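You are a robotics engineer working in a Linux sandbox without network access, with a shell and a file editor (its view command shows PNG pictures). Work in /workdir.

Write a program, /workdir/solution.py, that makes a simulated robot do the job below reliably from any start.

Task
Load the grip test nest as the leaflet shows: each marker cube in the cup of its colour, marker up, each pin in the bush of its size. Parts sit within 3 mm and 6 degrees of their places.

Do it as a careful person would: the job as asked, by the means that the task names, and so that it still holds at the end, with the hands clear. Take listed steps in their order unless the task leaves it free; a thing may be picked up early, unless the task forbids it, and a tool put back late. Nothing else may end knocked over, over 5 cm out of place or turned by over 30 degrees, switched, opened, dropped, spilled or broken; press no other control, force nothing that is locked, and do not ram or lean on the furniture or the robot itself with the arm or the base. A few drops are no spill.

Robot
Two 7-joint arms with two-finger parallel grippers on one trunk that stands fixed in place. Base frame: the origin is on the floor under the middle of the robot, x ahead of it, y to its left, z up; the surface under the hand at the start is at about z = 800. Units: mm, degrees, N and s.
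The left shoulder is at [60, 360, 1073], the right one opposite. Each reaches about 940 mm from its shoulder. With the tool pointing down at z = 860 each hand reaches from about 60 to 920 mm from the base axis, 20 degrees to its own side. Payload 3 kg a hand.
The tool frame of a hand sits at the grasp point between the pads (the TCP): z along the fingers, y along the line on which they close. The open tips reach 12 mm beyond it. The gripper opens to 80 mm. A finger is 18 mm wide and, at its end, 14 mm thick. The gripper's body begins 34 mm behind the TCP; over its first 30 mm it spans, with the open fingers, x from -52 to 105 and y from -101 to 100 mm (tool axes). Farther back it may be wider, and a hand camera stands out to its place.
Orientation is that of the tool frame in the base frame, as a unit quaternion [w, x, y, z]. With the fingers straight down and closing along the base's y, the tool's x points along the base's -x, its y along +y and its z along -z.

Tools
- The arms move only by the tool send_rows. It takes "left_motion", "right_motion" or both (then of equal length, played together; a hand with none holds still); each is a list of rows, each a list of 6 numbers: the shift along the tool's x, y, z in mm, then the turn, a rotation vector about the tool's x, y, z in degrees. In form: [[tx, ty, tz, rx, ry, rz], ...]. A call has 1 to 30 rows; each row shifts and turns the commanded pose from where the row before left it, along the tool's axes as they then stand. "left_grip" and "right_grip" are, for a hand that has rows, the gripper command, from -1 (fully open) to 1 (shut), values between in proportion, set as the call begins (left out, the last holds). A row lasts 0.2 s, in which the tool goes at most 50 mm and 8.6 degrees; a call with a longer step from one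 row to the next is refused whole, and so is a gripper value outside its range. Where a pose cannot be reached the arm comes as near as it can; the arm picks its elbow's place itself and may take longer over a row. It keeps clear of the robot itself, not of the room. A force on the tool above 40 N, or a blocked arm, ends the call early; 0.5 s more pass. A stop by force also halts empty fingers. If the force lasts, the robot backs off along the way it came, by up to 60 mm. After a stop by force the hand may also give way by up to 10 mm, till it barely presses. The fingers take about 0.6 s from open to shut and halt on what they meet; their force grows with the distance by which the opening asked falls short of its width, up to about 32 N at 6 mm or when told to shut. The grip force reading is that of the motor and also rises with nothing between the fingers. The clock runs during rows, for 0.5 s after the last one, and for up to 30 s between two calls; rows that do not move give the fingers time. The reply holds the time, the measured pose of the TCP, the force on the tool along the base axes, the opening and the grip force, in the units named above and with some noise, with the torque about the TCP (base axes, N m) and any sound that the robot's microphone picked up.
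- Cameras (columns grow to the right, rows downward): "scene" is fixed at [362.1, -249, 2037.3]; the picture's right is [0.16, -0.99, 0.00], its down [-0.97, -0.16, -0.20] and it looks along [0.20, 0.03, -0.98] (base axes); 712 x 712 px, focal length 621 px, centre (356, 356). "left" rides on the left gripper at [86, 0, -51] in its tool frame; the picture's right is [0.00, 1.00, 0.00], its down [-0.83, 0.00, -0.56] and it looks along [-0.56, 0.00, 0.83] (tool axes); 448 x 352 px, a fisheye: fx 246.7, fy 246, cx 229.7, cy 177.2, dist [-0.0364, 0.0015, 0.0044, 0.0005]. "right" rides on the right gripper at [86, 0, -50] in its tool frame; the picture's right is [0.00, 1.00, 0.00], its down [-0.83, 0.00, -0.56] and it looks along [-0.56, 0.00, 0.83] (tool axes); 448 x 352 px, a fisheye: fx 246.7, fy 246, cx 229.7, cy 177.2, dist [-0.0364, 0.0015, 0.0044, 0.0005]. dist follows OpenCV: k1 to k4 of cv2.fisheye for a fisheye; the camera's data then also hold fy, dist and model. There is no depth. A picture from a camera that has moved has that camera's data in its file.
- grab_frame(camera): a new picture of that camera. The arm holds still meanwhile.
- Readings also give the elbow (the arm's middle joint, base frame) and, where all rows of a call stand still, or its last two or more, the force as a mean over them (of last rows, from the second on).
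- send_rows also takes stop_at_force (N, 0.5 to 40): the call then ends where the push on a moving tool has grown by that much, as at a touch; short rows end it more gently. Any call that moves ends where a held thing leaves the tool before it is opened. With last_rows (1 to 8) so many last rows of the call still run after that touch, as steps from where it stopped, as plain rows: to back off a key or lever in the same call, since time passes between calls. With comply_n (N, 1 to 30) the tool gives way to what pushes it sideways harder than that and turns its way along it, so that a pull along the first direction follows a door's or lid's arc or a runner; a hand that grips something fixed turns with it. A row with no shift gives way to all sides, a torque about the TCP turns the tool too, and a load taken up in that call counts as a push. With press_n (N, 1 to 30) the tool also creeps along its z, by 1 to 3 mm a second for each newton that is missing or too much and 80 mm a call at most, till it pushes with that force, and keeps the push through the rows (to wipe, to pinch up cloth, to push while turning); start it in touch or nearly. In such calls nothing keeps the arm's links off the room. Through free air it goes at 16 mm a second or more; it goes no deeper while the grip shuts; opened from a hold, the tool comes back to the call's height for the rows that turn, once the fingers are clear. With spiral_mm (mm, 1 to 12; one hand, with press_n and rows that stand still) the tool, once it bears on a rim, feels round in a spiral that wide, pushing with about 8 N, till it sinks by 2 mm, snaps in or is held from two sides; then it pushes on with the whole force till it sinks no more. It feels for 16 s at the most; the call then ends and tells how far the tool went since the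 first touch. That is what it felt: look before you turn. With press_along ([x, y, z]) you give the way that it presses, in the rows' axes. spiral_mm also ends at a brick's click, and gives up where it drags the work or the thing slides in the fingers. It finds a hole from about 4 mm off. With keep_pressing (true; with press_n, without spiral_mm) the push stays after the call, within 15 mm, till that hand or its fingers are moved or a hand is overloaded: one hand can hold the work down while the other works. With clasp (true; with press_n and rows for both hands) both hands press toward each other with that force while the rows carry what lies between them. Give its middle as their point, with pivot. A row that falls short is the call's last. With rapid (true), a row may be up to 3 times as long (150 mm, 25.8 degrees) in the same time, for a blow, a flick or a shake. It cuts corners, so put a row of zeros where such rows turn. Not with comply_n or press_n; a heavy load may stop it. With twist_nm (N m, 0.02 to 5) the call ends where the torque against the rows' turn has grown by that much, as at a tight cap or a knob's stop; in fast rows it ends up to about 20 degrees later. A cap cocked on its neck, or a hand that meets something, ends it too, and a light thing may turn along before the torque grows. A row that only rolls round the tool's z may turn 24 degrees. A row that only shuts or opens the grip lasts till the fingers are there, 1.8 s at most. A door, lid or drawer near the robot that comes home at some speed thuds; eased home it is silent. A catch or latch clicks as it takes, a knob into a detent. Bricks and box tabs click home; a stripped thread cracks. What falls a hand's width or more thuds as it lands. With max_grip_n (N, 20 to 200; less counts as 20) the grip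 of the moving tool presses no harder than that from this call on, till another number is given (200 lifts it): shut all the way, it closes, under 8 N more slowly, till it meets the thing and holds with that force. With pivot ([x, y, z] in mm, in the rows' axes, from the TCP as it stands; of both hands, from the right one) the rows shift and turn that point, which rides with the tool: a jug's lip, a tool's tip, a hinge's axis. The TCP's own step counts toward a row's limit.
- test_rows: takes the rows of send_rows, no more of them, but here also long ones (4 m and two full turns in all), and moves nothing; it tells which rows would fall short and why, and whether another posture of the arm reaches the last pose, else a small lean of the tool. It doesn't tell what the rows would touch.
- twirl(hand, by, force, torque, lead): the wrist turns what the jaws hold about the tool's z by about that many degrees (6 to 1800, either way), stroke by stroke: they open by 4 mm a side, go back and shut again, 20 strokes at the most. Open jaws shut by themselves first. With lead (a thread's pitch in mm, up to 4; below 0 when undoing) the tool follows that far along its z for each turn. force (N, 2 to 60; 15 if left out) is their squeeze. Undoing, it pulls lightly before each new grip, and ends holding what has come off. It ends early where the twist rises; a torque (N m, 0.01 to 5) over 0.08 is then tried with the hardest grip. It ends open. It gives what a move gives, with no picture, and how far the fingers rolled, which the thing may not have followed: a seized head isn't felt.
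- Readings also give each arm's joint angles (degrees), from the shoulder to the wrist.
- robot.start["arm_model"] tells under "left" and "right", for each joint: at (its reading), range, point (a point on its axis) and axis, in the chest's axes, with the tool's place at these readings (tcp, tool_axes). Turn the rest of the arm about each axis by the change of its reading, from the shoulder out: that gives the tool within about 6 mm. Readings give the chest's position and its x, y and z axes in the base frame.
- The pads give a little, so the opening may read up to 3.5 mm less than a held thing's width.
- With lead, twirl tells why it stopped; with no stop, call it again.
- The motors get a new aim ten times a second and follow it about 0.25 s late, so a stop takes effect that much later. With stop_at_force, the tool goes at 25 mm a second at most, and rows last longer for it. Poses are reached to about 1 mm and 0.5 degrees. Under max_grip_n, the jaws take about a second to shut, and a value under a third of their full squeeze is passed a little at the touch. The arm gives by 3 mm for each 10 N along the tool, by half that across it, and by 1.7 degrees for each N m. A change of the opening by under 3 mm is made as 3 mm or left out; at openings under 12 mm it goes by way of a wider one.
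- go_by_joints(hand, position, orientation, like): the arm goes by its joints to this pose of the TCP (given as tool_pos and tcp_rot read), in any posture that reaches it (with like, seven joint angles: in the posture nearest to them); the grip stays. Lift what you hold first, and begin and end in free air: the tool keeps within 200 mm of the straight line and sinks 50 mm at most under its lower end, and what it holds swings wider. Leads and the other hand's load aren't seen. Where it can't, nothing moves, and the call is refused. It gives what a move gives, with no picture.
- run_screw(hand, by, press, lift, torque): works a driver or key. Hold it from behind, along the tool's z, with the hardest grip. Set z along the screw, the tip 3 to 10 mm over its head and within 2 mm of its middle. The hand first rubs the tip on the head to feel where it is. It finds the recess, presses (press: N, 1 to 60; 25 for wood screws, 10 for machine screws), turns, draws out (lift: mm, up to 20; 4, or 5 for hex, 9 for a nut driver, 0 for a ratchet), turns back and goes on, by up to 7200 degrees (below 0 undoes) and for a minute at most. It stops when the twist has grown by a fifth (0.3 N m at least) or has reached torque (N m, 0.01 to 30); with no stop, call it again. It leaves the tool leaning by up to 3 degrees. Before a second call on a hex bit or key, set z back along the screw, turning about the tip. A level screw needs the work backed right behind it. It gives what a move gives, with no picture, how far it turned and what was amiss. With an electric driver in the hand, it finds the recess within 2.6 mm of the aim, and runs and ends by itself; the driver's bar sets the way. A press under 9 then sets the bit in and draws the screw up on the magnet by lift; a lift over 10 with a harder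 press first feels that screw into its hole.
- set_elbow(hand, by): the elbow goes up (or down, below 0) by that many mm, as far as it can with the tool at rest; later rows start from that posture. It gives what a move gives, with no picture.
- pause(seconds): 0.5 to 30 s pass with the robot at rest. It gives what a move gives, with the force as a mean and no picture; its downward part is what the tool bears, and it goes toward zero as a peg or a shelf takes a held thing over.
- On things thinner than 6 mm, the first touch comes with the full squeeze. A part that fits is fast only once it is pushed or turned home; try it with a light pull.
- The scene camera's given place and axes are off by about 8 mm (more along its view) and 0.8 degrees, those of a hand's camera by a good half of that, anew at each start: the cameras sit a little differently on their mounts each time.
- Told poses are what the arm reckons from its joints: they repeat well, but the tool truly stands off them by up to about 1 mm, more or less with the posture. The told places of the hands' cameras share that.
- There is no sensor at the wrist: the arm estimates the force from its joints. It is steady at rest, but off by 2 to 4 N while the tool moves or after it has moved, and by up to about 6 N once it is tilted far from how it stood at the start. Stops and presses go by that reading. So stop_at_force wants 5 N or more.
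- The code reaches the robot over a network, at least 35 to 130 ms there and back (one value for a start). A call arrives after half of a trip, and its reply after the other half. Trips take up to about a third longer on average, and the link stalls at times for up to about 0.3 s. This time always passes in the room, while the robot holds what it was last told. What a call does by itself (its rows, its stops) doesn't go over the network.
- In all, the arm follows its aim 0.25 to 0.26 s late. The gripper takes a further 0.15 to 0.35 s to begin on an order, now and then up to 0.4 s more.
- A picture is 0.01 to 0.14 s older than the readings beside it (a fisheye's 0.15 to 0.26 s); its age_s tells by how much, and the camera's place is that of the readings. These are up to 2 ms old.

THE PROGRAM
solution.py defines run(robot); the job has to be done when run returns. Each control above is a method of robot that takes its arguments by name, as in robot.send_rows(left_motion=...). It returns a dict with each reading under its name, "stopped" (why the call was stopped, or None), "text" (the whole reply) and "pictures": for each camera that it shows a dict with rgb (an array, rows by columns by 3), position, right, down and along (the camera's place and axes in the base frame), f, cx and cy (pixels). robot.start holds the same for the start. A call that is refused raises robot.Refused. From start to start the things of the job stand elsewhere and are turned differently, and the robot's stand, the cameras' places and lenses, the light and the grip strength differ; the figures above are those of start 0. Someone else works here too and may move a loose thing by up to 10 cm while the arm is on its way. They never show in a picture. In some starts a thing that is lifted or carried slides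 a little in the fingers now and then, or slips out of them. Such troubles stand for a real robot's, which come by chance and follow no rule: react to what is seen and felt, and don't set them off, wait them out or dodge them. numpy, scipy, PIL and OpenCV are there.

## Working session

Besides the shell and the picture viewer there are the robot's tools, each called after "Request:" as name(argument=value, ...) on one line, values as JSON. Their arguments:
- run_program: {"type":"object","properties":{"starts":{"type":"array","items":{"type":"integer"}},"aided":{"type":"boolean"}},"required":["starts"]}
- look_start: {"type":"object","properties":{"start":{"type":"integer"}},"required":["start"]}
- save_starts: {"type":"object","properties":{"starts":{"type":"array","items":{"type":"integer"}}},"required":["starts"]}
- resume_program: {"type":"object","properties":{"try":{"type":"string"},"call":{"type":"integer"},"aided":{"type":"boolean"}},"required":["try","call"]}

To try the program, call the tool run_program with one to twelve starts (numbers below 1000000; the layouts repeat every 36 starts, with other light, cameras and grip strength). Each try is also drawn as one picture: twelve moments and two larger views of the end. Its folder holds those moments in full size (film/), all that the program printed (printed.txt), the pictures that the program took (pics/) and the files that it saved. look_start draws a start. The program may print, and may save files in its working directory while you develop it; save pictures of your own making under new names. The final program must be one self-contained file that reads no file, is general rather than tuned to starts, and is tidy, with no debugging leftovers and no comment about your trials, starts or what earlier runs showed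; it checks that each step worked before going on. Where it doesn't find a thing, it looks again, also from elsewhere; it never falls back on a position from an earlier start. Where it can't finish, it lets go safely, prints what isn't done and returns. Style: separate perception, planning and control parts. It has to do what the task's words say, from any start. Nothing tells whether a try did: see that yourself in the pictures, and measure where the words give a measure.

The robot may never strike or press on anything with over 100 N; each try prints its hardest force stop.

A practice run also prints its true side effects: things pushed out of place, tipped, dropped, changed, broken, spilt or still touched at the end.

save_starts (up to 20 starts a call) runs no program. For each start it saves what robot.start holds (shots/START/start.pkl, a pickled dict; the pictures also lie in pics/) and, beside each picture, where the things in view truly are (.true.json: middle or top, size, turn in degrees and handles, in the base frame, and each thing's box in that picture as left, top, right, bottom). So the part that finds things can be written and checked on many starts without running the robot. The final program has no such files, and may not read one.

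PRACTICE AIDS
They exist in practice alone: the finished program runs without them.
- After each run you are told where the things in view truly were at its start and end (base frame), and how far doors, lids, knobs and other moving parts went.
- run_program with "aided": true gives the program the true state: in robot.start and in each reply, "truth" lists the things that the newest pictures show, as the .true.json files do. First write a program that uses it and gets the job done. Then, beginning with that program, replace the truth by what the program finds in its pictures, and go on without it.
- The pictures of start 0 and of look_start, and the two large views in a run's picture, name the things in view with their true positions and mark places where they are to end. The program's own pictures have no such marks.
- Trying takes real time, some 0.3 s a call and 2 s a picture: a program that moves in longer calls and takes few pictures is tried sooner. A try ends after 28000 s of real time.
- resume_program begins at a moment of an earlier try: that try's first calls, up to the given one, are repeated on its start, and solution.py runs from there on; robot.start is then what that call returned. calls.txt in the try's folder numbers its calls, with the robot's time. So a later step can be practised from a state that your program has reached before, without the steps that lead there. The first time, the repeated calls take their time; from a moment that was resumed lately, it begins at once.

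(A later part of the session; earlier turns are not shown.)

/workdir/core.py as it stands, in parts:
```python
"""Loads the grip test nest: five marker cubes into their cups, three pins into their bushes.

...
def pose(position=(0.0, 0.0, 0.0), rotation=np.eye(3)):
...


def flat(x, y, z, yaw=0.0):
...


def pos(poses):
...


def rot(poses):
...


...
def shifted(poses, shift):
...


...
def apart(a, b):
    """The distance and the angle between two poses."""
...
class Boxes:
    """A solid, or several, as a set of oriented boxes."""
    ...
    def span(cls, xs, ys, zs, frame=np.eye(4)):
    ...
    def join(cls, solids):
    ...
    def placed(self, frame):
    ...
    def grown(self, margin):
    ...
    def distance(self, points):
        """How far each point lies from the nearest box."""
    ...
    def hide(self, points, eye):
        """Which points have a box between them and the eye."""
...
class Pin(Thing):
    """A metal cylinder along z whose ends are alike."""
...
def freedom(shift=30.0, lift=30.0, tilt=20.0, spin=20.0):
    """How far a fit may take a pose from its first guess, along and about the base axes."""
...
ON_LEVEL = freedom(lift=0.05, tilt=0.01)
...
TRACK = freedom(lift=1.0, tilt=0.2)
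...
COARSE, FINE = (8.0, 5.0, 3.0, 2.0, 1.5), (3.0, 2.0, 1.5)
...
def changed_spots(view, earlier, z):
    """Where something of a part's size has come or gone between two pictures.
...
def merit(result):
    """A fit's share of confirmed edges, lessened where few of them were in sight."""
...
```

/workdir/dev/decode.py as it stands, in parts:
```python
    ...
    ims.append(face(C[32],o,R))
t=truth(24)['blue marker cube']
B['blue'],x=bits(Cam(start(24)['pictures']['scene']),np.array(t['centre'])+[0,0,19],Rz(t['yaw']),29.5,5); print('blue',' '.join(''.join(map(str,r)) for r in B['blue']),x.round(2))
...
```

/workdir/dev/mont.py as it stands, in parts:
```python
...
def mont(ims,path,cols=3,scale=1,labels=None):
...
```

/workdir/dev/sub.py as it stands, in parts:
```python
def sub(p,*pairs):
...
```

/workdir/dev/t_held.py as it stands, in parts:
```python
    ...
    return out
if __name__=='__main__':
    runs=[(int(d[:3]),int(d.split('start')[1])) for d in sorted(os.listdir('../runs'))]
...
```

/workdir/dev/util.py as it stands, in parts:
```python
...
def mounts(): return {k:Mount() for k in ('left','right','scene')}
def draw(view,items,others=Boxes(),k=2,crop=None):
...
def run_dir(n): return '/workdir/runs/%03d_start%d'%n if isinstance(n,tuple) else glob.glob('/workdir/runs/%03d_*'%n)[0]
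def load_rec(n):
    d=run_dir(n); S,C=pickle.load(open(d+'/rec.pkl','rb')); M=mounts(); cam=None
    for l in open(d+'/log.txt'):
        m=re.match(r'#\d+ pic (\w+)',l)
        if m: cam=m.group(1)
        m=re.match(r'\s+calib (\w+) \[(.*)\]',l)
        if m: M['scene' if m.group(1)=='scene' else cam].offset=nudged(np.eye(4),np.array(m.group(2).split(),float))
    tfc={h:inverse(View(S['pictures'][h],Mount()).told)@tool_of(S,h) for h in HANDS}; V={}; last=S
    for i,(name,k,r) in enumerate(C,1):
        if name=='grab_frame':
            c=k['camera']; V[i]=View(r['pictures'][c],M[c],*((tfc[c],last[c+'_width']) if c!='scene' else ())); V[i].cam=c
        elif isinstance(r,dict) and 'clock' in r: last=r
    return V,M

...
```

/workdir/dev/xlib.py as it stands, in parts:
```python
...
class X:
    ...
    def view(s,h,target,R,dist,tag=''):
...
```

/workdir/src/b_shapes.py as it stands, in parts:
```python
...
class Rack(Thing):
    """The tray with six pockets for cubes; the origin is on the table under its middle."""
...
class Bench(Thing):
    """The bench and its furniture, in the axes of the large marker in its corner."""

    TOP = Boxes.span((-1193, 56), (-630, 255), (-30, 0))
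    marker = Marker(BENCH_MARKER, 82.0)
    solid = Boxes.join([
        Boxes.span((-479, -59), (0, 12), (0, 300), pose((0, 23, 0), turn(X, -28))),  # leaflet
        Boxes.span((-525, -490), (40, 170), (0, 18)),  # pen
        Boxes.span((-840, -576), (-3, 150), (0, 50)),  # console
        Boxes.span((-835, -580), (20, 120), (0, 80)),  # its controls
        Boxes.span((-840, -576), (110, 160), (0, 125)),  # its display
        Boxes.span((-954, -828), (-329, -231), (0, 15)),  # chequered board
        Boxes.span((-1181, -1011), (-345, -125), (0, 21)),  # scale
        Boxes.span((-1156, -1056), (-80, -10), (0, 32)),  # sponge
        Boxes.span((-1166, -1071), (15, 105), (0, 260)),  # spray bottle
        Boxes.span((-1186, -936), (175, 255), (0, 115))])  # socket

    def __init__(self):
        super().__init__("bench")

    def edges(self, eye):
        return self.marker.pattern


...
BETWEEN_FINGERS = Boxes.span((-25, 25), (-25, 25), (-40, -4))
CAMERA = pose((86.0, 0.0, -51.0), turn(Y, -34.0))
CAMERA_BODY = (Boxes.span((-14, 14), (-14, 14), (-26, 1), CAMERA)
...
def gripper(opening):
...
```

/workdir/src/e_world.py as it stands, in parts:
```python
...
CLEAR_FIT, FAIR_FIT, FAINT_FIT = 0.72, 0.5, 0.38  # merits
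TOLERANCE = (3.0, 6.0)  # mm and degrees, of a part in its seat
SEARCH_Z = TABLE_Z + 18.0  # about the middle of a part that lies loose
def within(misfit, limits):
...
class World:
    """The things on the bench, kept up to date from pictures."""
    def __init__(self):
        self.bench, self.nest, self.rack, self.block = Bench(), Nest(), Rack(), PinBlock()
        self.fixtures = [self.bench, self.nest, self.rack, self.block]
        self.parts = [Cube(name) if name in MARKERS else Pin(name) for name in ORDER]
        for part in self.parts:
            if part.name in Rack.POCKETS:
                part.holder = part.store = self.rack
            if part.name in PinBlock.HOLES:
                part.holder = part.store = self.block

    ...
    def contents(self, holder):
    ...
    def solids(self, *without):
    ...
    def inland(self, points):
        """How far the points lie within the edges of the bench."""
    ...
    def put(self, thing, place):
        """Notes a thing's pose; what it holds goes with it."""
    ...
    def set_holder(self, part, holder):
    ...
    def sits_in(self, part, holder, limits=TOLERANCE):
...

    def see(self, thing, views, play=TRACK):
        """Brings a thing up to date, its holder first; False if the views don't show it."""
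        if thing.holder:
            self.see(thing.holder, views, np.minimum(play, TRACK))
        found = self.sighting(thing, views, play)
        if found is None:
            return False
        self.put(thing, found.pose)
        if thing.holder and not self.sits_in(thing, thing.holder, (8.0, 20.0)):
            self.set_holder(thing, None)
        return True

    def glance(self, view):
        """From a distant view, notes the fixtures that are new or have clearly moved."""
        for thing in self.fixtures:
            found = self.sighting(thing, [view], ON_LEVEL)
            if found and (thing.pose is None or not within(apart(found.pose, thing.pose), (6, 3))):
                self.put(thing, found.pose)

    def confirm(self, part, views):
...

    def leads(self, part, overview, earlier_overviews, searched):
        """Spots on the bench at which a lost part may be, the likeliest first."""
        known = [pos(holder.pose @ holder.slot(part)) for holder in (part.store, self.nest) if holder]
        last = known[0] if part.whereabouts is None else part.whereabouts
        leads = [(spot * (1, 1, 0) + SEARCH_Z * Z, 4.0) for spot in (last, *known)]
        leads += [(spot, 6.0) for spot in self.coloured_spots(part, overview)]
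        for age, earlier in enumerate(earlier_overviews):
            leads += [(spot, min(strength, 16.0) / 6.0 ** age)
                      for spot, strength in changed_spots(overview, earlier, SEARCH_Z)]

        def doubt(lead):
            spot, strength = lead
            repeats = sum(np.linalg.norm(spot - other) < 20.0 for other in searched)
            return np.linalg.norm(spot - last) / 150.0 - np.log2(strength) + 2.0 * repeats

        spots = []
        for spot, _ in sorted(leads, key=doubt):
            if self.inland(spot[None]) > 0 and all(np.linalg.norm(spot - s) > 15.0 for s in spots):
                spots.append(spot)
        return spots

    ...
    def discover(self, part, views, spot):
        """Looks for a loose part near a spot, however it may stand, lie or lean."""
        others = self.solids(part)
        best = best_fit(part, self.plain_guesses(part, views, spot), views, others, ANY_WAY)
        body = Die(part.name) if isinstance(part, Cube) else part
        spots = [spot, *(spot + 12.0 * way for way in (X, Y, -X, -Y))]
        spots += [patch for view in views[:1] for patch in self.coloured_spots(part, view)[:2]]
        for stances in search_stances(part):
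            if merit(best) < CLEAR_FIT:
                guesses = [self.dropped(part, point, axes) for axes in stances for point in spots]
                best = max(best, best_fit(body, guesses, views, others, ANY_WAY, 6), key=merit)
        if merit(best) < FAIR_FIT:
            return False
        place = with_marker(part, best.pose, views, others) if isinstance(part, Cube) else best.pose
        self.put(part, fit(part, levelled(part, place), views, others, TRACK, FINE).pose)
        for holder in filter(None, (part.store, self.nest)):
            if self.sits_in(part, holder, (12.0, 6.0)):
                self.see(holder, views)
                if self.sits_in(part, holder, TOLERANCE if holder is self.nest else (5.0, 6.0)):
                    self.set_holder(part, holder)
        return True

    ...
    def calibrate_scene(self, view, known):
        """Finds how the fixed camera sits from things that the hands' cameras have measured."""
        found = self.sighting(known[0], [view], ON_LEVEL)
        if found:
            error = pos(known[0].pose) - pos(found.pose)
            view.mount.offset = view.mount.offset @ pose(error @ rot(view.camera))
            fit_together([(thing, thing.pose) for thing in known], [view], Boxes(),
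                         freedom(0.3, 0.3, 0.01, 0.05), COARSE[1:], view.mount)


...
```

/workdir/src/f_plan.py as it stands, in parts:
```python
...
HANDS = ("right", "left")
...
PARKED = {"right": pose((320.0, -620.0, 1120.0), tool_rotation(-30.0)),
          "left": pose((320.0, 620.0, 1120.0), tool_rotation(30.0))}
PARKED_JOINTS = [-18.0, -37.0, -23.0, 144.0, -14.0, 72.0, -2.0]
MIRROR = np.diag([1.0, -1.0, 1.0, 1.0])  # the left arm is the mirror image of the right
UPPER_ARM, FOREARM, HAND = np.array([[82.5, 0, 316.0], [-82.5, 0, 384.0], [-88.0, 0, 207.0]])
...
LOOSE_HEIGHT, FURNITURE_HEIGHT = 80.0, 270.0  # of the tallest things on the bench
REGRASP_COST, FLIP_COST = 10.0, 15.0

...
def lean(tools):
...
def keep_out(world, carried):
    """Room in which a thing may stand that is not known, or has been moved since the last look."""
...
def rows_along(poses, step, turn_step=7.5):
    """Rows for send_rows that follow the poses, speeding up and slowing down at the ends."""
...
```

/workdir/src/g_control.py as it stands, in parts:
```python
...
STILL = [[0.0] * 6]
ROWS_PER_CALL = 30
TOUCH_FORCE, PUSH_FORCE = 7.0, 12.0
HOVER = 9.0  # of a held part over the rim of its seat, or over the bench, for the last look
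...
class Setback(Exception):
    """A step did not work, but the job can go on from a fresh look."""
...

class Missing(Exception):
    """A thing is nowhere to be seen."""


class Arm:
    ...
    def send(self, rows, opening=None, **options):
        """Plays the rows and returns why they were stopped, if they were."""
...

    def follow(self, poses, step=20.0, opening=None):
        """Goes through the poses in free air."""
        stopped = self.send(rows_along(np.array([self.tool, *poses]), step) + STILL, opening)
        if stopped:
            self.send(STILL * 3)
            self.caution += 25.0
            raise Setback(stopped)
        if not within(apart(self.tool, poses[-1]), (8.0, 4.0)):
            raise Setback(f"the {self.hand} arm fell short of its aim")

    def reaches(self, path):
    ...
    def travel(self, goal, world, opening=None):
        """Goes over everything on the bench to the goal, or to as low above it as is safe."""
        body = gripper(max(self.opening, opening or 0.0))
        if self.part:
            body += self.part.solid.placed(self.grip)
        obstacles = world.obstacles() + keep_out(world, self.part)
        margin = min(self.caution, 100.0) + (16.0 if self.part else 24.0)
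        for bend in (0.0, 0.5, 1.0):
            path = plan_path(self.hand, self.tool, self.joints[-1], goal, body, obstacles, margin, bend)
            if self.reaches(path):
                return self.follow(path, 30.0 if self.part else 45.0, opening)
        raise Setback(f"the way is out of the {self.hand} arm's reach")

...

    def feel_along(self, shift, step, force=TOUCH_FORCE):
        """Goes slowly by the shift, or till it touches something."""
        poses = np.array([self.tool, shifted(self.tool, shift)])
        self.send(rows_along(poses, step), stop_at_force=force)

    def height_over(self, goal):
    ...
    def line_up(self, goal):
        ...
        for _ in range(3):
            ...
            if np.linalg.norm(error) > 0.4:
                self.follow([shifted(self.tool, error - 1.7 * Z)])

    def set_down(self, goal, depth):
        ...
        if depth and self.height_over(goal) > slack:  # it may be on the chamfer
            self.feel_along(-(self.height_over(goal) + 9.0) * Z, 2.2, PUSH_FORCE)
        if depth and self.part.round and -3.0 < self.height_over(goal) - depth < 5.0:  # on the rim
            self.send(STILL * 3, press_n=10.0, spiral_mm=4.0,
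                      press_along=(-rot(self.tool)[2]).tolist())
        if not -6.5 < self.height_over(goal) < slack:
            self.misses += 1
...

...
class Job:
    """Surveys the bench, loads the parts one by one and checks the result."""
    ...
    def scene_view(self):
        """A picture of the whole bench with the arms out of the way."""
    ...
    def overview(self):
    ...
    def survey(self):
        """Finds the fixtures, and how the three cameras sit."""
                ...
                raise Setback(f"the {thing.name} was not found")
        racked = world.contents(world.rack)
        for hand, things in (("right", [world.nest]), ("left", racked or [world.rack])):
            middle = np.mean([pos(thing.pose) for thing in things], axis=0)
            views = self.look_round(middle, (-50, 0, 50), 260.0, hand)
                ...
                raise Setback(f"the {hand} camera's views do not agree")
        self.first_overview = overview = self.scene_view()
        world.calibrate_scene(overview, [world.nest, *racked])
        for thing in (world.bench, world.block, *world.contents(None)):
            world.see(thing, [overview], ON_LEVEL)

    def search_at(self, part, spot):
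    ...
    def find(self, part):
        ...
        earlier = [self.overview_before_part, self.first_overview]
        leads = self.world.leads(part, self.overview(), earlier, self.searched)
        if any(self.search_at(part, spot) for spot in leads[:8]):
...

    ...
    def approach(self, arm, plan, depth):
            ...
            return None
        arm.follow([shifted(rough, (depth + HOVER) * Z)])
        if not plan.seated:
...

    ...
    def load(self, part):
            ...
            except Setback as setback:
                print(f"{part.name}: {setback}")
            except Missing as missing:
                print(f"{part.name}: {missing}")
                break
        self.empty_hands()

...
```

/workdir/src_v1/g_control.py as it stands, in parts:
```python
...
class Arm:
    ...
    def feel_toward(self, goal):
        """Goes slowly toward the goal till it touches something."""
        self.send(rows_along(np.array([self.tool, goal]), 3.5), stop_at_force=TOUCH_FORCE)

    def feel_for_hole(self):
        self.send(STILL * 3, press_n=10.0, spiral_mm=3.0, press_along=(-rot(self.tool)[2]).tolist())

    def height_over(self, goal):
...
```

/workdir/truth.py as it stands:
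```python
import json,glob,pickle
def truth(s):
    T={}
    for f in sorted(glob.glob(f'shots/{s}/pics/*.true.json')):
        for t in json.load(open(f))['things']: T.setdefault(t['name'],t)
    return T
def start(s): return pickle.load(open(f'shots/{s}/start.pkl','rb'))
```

View /workdir/v/a.png

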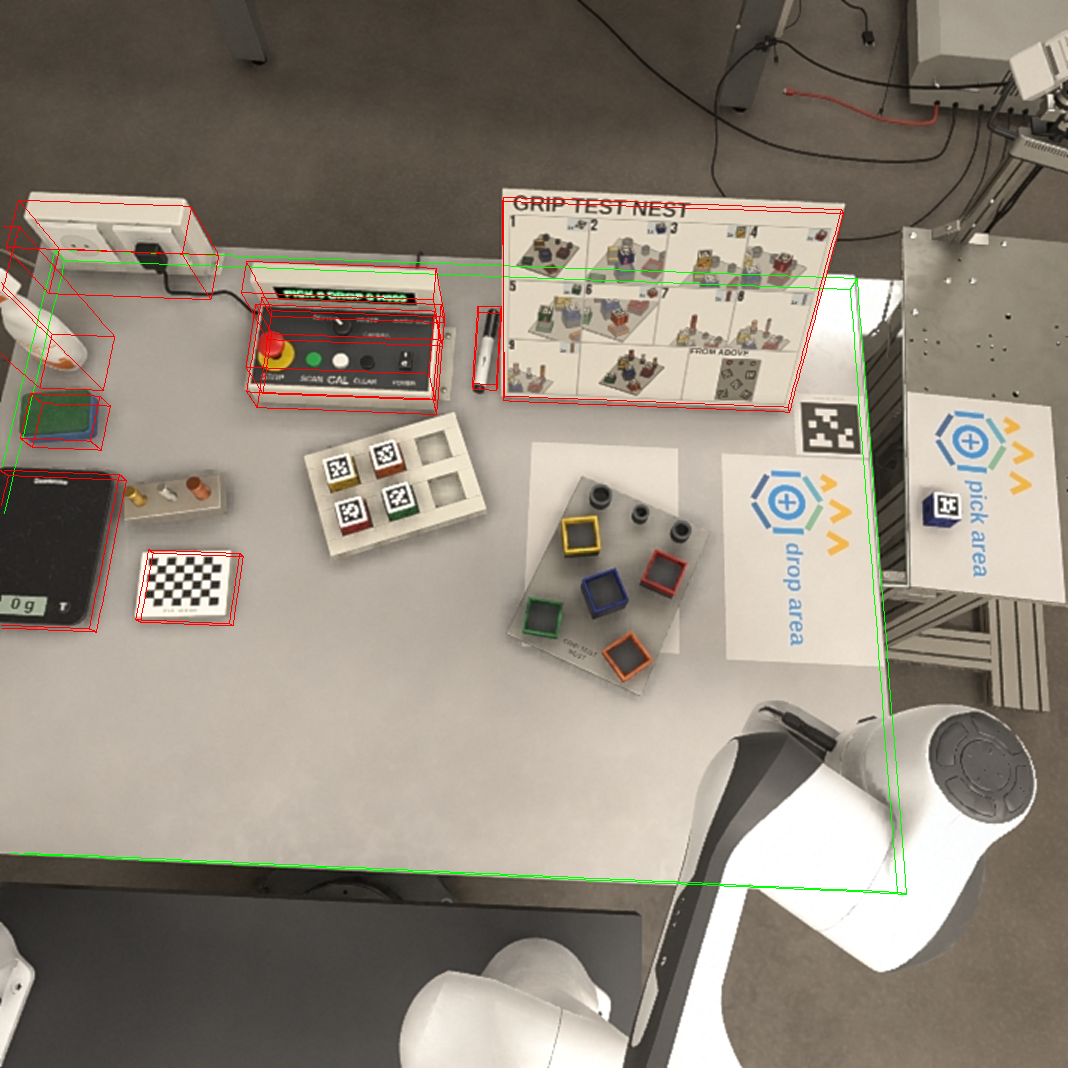

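```bash
cd /workdir && sed -n 398,440p runs/009_start106/log.txt | cut -c1-180; cd dev;  cat > t1.py <<'E'
from util import *
V,M=load_rec((9,106))
ks=[k for k,v in V.items() if 283<k<312 and v.cam!='scene']; print(ks)
p=Pin('steel'); T=flat(671.6,165.2,836)
ims=[draw(V[k],[(p,T)],k=4,crop=440) for k in ks]
mont(ims,'../v/a.png',cols=4,labels=ks)
E
python t1.py
```

```text
#285 pic scene
   sight bench 1 [ 832.42 -758.42  800.  ] y-90.4 t0.0 m0.92 n72 d [ 0.   -0.   -0.    0.    0.   -0.01] 0.0s
   sight nest 1 [ 587.72 -438.63  800.  ] y-113.0 t0.0 m0.85 n170 d [ 1.6   0.46  0.01 -0.   -0.   -0.86] 0.1s
   sight rack 1 [ 716.85 -133.48  800.01] y-69.8 t0.0 m0.94 n176 d [ 0.01 -0.05  0.    0.   -0.    0.01] 0.1s
   sight pin block 1 [680.31 170.47 800.  ] y-80.7 t0.0 m0.74 n111 d [ 9.08  7.09 -1.2   0.12  0.11 -1.7 ] 0.0s
   LEADS [[689.0, 189.0], [672.0, 165.0], [703.0, 142.0], [716.0, -63.0], [674.0, -85.0], [738.0, -122.0], [391.0, -617.0], [213.0, -544.0]]
#287 468s l 17 [677.5, 230.0, 957.5] [-75.2  -0.3   0. ] w 80.0 F [-0.4, 1.2, -0.6] q [ 16  21  -4 107   2  52 -65]   
#288 pic left
#290 471s l 11 [648.3, 200.4, 957.8] [-15.2   0.1   0. ] w 80.0 F [0.5, 0.7, -0.1] q [ 25  18 -11 112   4  50  -3]   
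#291 pic left
#293 474s l 11 [658.7, 159.0, 957.6] [44.7 -0.1 -0.3] w 80.0 F [0.2, 1.4, 0.0] q [ 36  22 -19 107   9  53  58]   
#294 pic left
   DISCOVER steel [688.93 189.28 818.  ] 3 False  None 6.9s
#296 486s l 20 [662.1, 206.6, 957.9] [-77.5  -0.1  -0.1] w 80.0 F [0.7, 0.2, 0.9] q [ 16  20  -2 110   1  51 -64]   
#297 pic left
#299 489s l 11 [631.3, 178.3, 957.1] [-17.7   0.   -0. ] w 80.0 F [-0.4, 1.0, -0.2] q [ 28  16 -11 115   4  49  -3]   
#300 pic left
#302 493s l 11 [639.8, 136.5, 958.0] [42.2 -0.1 -0.1] w 80.0 F [-0.7, 0.6, 0.0] q [ 36  20 -16 109   7  51  59]   
#303 pic left
   DISCOVER steel [671.6 165.2 818. ] 3 True [669.88 163.25 854.05] y-0.2 t5.9 m0.48 None 6.3s
PLAN steel right seat=True cost 1.0 0.3s
#305 504s l 17 [318.0, 619.3, 1118.3] [30.5 -0.1  0. ] w 80.0 F [-0.7, 0.4, -0.1] q [  6 -48 -41 143 -30  78  13]   
#306 505s l 0 [319.9, 619.9, 1120.3] [29.9 -0.1  0. ] w 80.0 F [-1.0, -0.2, 0.9] q [-18 -37 -22 144 -14  72  -2] ['hand', 'position', 'orientation', 'like']  
#308 511s r 23 [664.5, 156.4, 936.2] [-29.7  -0.1  -5.5] w 25.0 F [0.5, -1.4, -2.9] q [ 30  54  19  59 -15  64  76] ['right_grip']  
#309 pic right
   sight steel 1 [670.06 163.73 854.07] y-0.2 t5.8 m0.40 n26 d [ 0.18  0.49  0.02 -0.09  0.04 -0.  ] 0.0s
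#310 512s r 5 [668.2, 160.2, 896.2] [-30.2   0.2  -5.9] w 25.0 F [0.2, -1.4, -1.0] q [ 30  58  18  58 -15  61  76]   
#311 515s r 10 [669.5, 162.4, 868.1] [-30.2   0.2  -5.9] w 25.0 F [-0.6, -0.9, -0.8] q [ 31  61  17  56 -15  59  76] ['stop_at_force']  
#312 517s r 6 [669.2, 162.4, 869.3] [-30.2   0.2  -5.9] w 12.5 F [-0.2, -1.1, -0.5] q [ 31  61  17  56 -15  59  76] ['right_grip']  
#313 519s r 5 [667.9, 159.2, 904.3] [-30.2   0.2  -5.9] w 12.5 F [-0.9, -0.4, -2.1] q [ 30  57  18  58 -14  61  76]   
PLACE steel seat=True cost 0.1 [ 680.99 -477.75  837.99] y7.8 t0.0
#315 525s r 25 [682.2, -477.4, 943.4] [-22.4   0.9   0.2] w 12.5 F [0.1, 0.3, -1.8] q [-22  24  13 106  -6  52  16]   
#316 pic right
   held steel [ 1.66 -1.3  29.8 ] d [ 1.51 -1.3  15.69  1.67  0.    0.04] m0.83 n46 0.5s
   sight nest 1 [ 586.47 -438.72  800.  ] y-112.3 t0.0 m0.94 n121 d [ 0.35  0.37  0.01 -0.   -0.   -0.16] 0.1s
PLACE steel seat=True cost 0.1 [ 681.23 -477.65  838.  ] y22.7 t0.0
#318 527s r 6 [683.6, -477.2, 956.9] [-7.5  1.4 -1.6] w 12.5 F [-0.7, -0.2, -2.1] q [-25  23  15 105  -5  54   0]   
#319 pic right
   held steel [ 1.65 -1.22 29.79] d [-0.01  0.08 -0.    0.2   0.    0.  ] m0.73 n39 0.5s
   sight nest 1 [ 586.36 -438.93  800.  ] y-112.4 t0.0 m0.90 n120 d [-0.1  -0.21 -0.01  0.    0.   -0.05] 0.1s
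#320 530s r 6 [683.4, -477.9, 897.9] [-7.7  1.1 -2.2] w 12.5 F [0.0, -0.2, -1.2] q [-24  28  14 107  -6  47   0]   
#321 pic right
   held steel [ 2.1 -1.2 29.8] d [0.45 0.03 0.01 0.06 0.   0.  ] m0.77 n42 0.5s
[288, 291, 294, 297, 300, 303, 309]
```

View /workdir/v/a.png

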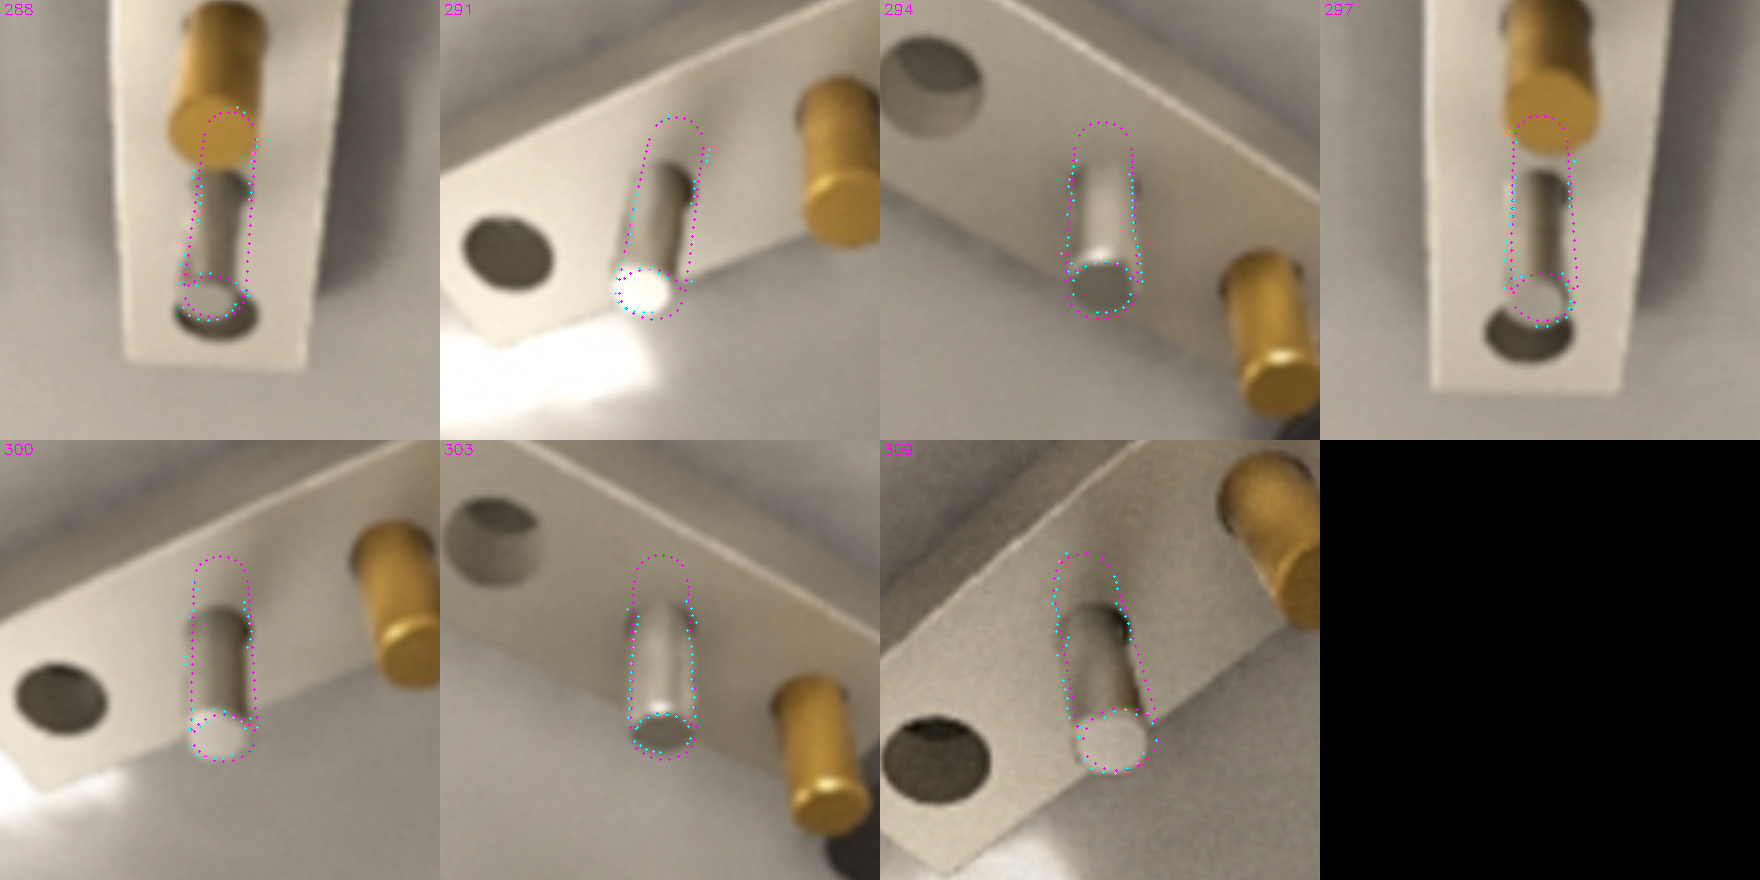

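```bash
cd /workdir/dev && cat > t1.py <<'E'
from sub import *
sub('b_shapes.py',('''    TOP = Boxes.span((-1193, 56), (-630, 255), (-30, 0))
''','''    TOP = Boxes.span((-1193, 56), (-630, 255), (-30, 0))
    SIDE_STAND = Boxes.span((56, 400), (-240, 320), (-30, 0))
'''),
('''CAMERA = pose((86.0''','''FOREARM_AT_REST = Boxes.span((-160, 560), (-130, 130), (-400, -140))
CAMERA = pose((86.0'''))
sub('e_world.py',
('''        for part in self.parts:
            if part.name in Rack.POCKETS:''','''        self.glanced = {}  # the fixtures' poses as the distant camera last had them
        for part in self.parts:
            if part.name in Rack.POCKETS:'''),
('''            if found and (thing.pose is None or not within(apart(found.pose, thing.pose), (6, 3))):
                self.put(thing, found.pose)
''','''            if found:
                before = (thing.pose, self.glanced.get(thing))
                if not any(within(apart(found.pose, p), (6, 3)) for p in before if p is not None):
                    self.put(thing, found.pose)
                self.glanced[thing] = found.pose
'''),
('''    def leads(self, part, overview, earlier_overviews, searched):
        """Spots on the bench at which a lost part may be, the likeliest first."""
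''','''    def leads(self, part, overview, earlier_overviews, arms, searched):
        """Spots on the bench at which a lost part may be, the likeliest first."""
'''),
('''            leads += [(spot, min(strength, 16.0) / 6.0 ** age)
                      for spot, strength in changed_spots(overview, earlier, SEARCH_Z)]
''','''            leads += [(spot, min(strength, 16.0) / 6.0 ** age)
                      for spot, strength in changed_spots(overview, earlier, SEARCH_Z)
                      if not arms.hide(spot[None], overview.eye)[0]]
'''),
('''        spots = []
        for spot, _ in sorted(leads, key=doubt):
            if self.inland(spot[None]) > 0 and all(np.linalg.norm(spot - s) > 15.0 for s in spots):
''','''        spots, tops = [], (self.bench.TOP + self.bench.SIDE_STAND).placed(self.bench.pose)
        for spot, _ in sorted(leads, key=doubt):
            if tops.distance(spot[None]) < 25.0 and all(np.linalg.norm(spot - s) > 15.0 for s in spots):
'''),
('''        """Looks for a loose part near a spot, however it may stand, lie or lean."""
        others = self.solids(part)
''','''        """Looks for a loose part near a spot, however it may stand, lie or lean."""
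        for holder in (self.nest, self.rack, self.block):
            if holder.solid.placed(holder.pose).distance(spot[None]) < 70.0:
                self.see(holder, views, ON_LEVEL)
        others = self.solids(part)
'''),
('''            if self.sits_in(part, holder, (12.0, 6.0)):
                self.see(holder, views)
                if self.sits_in(part, holder, TOLERANCE if holder is self.nest else (5.0, 6.0)):
                    self.set_holder(part, holder)
''','''            if self.sits_in(part, holder, TOLERANCE if holder is self.nest else (5.0, 6.0)):
                self.set_holder(part, holder)
'''),
('''                         freedom(0.3, 0.3, 0.01, 0.05), COARSE[1:], view.mount)
''','''                         freedom(0.3, 0.3, 0.01, 0.05), COARSE, view.mount)
        for thing in self.fixtures:
            if thing not in known:
                self.see(thing, [view], ON_LEVEL)
        self.glanced = {}
        self.glance(view)
'''))
sub('f_plan.py',('''MIRROR = np.diag''','''PARKED_ARMS = Boxes.join((gripper(80.0).grown(35.0) + FOREARM_AT_REST).placed(PARKED[h]) for h in HANDS)
MIRROR = np.diag'''),
('''REGRASP_COST,''','''SLIDE = 25.0  # how far a part can sink between the pads and still be held
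REGRASP_COST,'''))
sub('g_control.py',
('''class Missing(Exception)''','''class Blocked(Setback):
    """The hand has met something where the way should have been free."""


class Missing(Exception)'''),
('''    def follow(self, poses, step=20.0, opening=None):
        """Goes through the poses in free air."""
        stopped = self.send(rows_along(np.array([self.tool, *poses]), step) + STILL, opening)
        if stopped:
            self.send(STILL * 3)
            self.caution += 25.0
            raise Setback(stopped)
        if not within(apart(self.tool, poses[-1]), (8.0, 4.0)):
            raise Setback(f"the {self.hand} arm fell short of its aim")
''','''    def follow(self, poses, step=20.0, opening=None, **options):
        """Goes through the poses in free air."""
        rows = rows_along(np.array([self.tool, *poses]), step) + STILL
        stopped = self.send(rows, opening, **options)
        if stopped or not within(apart(self.tool, poses[-1]), (8.0, 4.0)):
            self.send(STILL * 3)
            self.caution += 25.0
            raise Blocked(stopped or f"the {self.hand} arm fell short of its aim")

    def sink_to(self, goal):
        """Goes slowly down to the goal, ready to stop at a touch."""
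        self.follow([goal], 5.0, stop_at_force=TOUCH_FORCE)
'''),
('''        body = gripper(max(self.opening, opening or 0.0))
        if self.part:
            body += self.part.solid.placed(self.grip)
        obstacles = world.obstacles() + keep_out(world, self.part)
''','''        body, obstacles = gripper(max(self.opening, opening or 0.0)), world.obstacles()
        if self.part:
            body += self.part.solid.placed(self.grip)
            obstacles += obstacles.placed(pose(SLIDE * Z))
        obstacles += keep_out(world, self.part)
'''),
('''    def feel_along(self, shift, step, force=TOUCH_FORCE):''','''    def feel_along(self, shift, step):'''),
('''stop_at_force=force)
''','''stop_at_force=TOUCH_FORCE)

    def press_down(self, rows, **options):
        self.send(STILL * rows, press_n=PUSH_FORCE, press_along=(-rot(self.tool)[2]).tolist(), **options)
'''),
('TOUCH_FORCE, PUSH_FORCE = 7.0, 12.0','TOUCH_FORCE, PUSH_FORCE = 7.0, 10.0'),
('error - 1.7 * Z)','0.6 * error - 1.7 * Z)'),
('''            self.feel_along(-(self.height_over(goal) + 9.0) * Z, 2.2, PUSH_FORCE)
''','''            self.press_down(15)
'''),
('''            self.send(STILL * 3, press_n=10.0, spiral_mm=4.0,
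                      press_along=(-rot(self.tool)[2]).tolist())
''','''            self.press_down(3, spiral_mm=4.0)
'''),
('arm.follow([shifted(rough, (depth + HOVER) * Z)])','arm.sink_to(shifted(rough, (depth + HOVER) * Z))'),
('''        racked = world.contents(world.rack)
        for hand, things in (("right", [world.nest]), ("left", racked or [world.rack])):
''','''        racked, measured = world.contents(world.rack), []
        for hand, things, beside in (("right", [world.nest], world.bench),
                                     ("left", racked or [world.rack], world.block)):
'''),
('''        self.first_overview = overview = self.scene_view()
        world.calibrate_scene(overview, [world.nest, *racked])
        for thing in (world.bench, world.block, *world.contents(None)):
            world.see(thing, [overview], ON_LEVEL)
''','''            measured += things + [beside] * world.see(beside, views, ON_LEVEL, CLEAR_FIT)
        self.first_overview = self.scene_view()
        world.calibrate_scene(self.first_overview, measured)
        for part in world.contents(None):
            world.see(part, [self.first_overview], ON_LEVEL)
'''),
('earlier, self.searched)','earlier, PARKED_ARMS, self.searched)'),
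('''                print(f"{part.name}: {setback}")
            except Missing''','''                print(f"{part.name}: {setback}")
                if isinstance(setback, Blocked):
                    with contextlib.suppress(Setback):
                        self.overview()
            except Missing'''))
sub('e_world.py',('''    def see(self, thing, views, play=TRACK):''','''    def see(self, thing, views, play=TRACK, least=FAINT_FIT):'''),
('''        if found is None:
            return False
        self.put(thing, found.pose)
        if thing.holder and''','''        if merit(found) < least:
            return False
        self.put(thing, found.pose)
        if thing.holder and'''))
E
python t1.py; cd ..; ./build.sh dev; cd dev; cat truth.py; cat > t_survey.py <<'E'
from util import *
import sys,os,json
class Fake:
    def __init__(s,n):
        s.start,s.C=pickle.load(open(run_dir(n)+'/rec.pkl','rb')); s.V,_=load_rec(n); s.keys=sorted(s.V)
def replay(n):
    f=Fake(n); V=[f.V[k] for k in f.keys]; M=mounts()
    for v in V: v.mount=M[v.cam]
    job=Job.__new__(Job); job.world=W=World(); it=iter(V); pend=[]
    job.scene_view=lambda: next(v for v in it if v.cam=='scene')
    job.look_round=lambda *a: [next(it) for _ in range(3)]
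    job.survey(); v=job.first_overview
    return job,W,v
if __name__=='__main__':
  for d in sorted(os.listdir('../runs')):
    n=(int(d[:3]),int(d.split('start')[1]))
    if n[0]<int(sys.argv[1]): continue
    job,W,v=replay(n); T=truth(n[1]%36) if os.path.exists('/workdir/shots/%d'%(n[1]%36)) else None
    line=str(n)
    for t,nm in ((W.nest,'grip test nest'),(W.rack,'cube rack'),(W.block,'pin block'),(W.parts[0],'blue marker cube')):
        tr=[x for k,x in T.items() if k==nm]
        if tr: 
            s=W.glanced.get(t,t.pose); line+=' | %s %s %s'%(nm[:6],(pos(t.pose)-tr[0][0])[:2].round(1),(pos(s)-tr[0][0])[:2].round(1))
    print(line,'bench',(pos(W.glanced[W.bench])-pos(W.bench.pose))[:2].round(1))
E
```

```text
cat: truth.py: No such file or directory
```

```bash
cd /workdir; cat truth.py; ls shots | tr '\n' ' '; ls; ls runs/009_start101
```

```text
import json,glob,pickle
def truth(s):
    T={}
    for f in sorted(glob.glob(f'shots/{s}/pics/*.true.json')):
        for t in json.load(open(f))['things']: T.setdefault(t['name'],t)
    return T
def start(s): return pickle.load(open(f'shots/{s}/start.pkl','rb'))
0 1 10 11 12 13 14 15 16 17 18 19 2 20 21 22 23 24 25 26 27 28 29 3 30 31 32 33 34 35 4 5 6 7 8 9 build.sh
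core.py
dev
pics
runs
shots
solution.py
src
src_v1
start0
truth.py
v
calls.txt
film
film.png
log.txt
pics
printed.txt
rec.pkl
solution.py
```

```bash
cd /workdir; sed -i "s#f'shots/#f'/workdir/shots/#g" truth.py; cd dev; python -c "
from util import *
print(truth(5)['cube rack'])"; sed -i "s/tr\[0\]\[0\]/np.array(tr[0]['middle'])/g" t_survey.py; python t_survey.py 7
```

```text
{'name': 'cube rack', 'centre': [761.0, 86.0, 811.0], 'size': [220.0, 154.0, 22.0], 'yaw': -85.0, 'tilt': 0, 'foot_top_z': [800.0, 822.0], 'box': [66, 142, 191, 225]}Traceback (most recent call last):
  File "/workdir/dev/t_survey.py", line 23, in <module>
    s=W.glanced.get(t,t.pose); line+=' | %s %s %s'%(nm[:6],(pos(t.pose)-np.array(tr[0]['middle']))[:2].round(1),(pos(s)-np.array(tr[0]['middle']))[:2].round(1))
                                                                                 ~~~~~^^^^^^^^^^
KeyError: 'middle'
```

```bash
cd /workdir/dev; sed -i "s/\['middle'\]/['centre']/g" t_survey.py; python t_survey.py 7
```

```text
(7, 16) | grip t [-0.7 -0.8] [-2.  -1.2] | cube r [ 0.4 -0.7] [ 0.4 -0.7] | pin bl [ 1.3 -3.4] [ 1.6 -3.2] | blue m [-4.2 -3.1] [-4.2 -3.1] bench [0.5 0.4]
(7, 30) | grip t [-0.6  0.9] [-0.1  1. ] | cube r [1.1 0.8] [1.1 0.8] | pin bl [-1.2  1.9] [ 0.9 -0.4] | blue m [-0.9  0.8] [-0.9  0.8] bench [0.5 0.2]
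(7, 31) | grip t [-2.3  0.6] [-2.7  0.2] | cube r [-0.6  0.8] [-0.6  0.8] | pin bl [-1.8 -0.1] [ 0.6 -0.5] | blue m [-4.5 -1.5] [-4.5 -1.5] bench [0.4 0.6]
(7, 5) | grip t [-1.6 -0.4] [-1.7 -0.3] | cube r [-0.4 -0.6] [-0.4 -0.6] | pin bl [-0.7 -1.4] [-0.7 -1.2] | blue m [-1.9 -1.7] [-1.9 -1.7] bench [-0.1 -0.2]
(8, 30) | grip t [-0.9  1.2] [-1.4  1. ] | cube r [0.9 1. ] [0.9 1. ] | pin bl [0.4 0.9] [ 1.6 -0.9] | blue m [-3.7  0.2] [-3.7  0.2] bench [0.6 0.5]
(8, 5) | grip t [-2.8 -0.3] [-3.3 -0.2] | cube r [-0.6 -0.6] [-0.6 -0.6] | pin bl [ 0.5 -0.8] [ 0.4 -0.7] | blue m [-5.9 -2.7] [-5.9 -2.7] bench [0.2 0.1]
(9, 101) | grip t [-0.2  0.7] [0.4 0.5] | cube r [-0.1  0.5] [-0.1  0.5] | pin bl [-2.8  2.7] [-1.3 -0.3] | blue m [ 1.4 -1. ] [ 1.4 -1. ] bench [0.4 0.4]
(9, 102) | grip t [-0.3  0. ] [1.  0.6] | cube r [-0.4 -0.8] [-0.4 -0.8] | pin bl [-1.6  0.2] [-1.7 -0.3] | blue m [3.7 1.3] [3.7 1.3] bench [-0.3 -0.8]
(9, 103) | grip t [-1.5  1.2] [-0.6  1.2] | cube r [ 1.1 -0.2] [ 1.1 -0.2] | pin bl [ 0.8 -1. ] [ 1.2 -3.2] | blue m [-0.8  0. ] [-0.8  0. ] bench [-0.1  0.2]
(9, 104) | grip t [-0.9  0.4] [-0.1  1. ] | cube r [-0.2  1.2] [-0.2  1.2] | pin bl [1.  1.6] [1.  1.5] | blue m [-0.6 -0.4] [-0.6 -0.4] bench [-0.  0.]
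(9, 105) | grip t [-1.5 -1.2] [-1.1 -1.5] | cube r [-1.2 -0.9] [-1.2 -0.9] | pin bl [-3.3 -2.4] [-2.5 -2.4] | blue m [ 1.1 -2.3] [ 1.1 -2.3] bench [-0.2 -0.5]
(9, 106) | grip t [-0.4 -0.8] [-0.1 -0.8] | pin bl [-2.4 -2.8] [-2.5 -2.7] | blue m [ 1.9 -0.9] [ 1.9 -0.9] bench [-0.8 -0.9]
```

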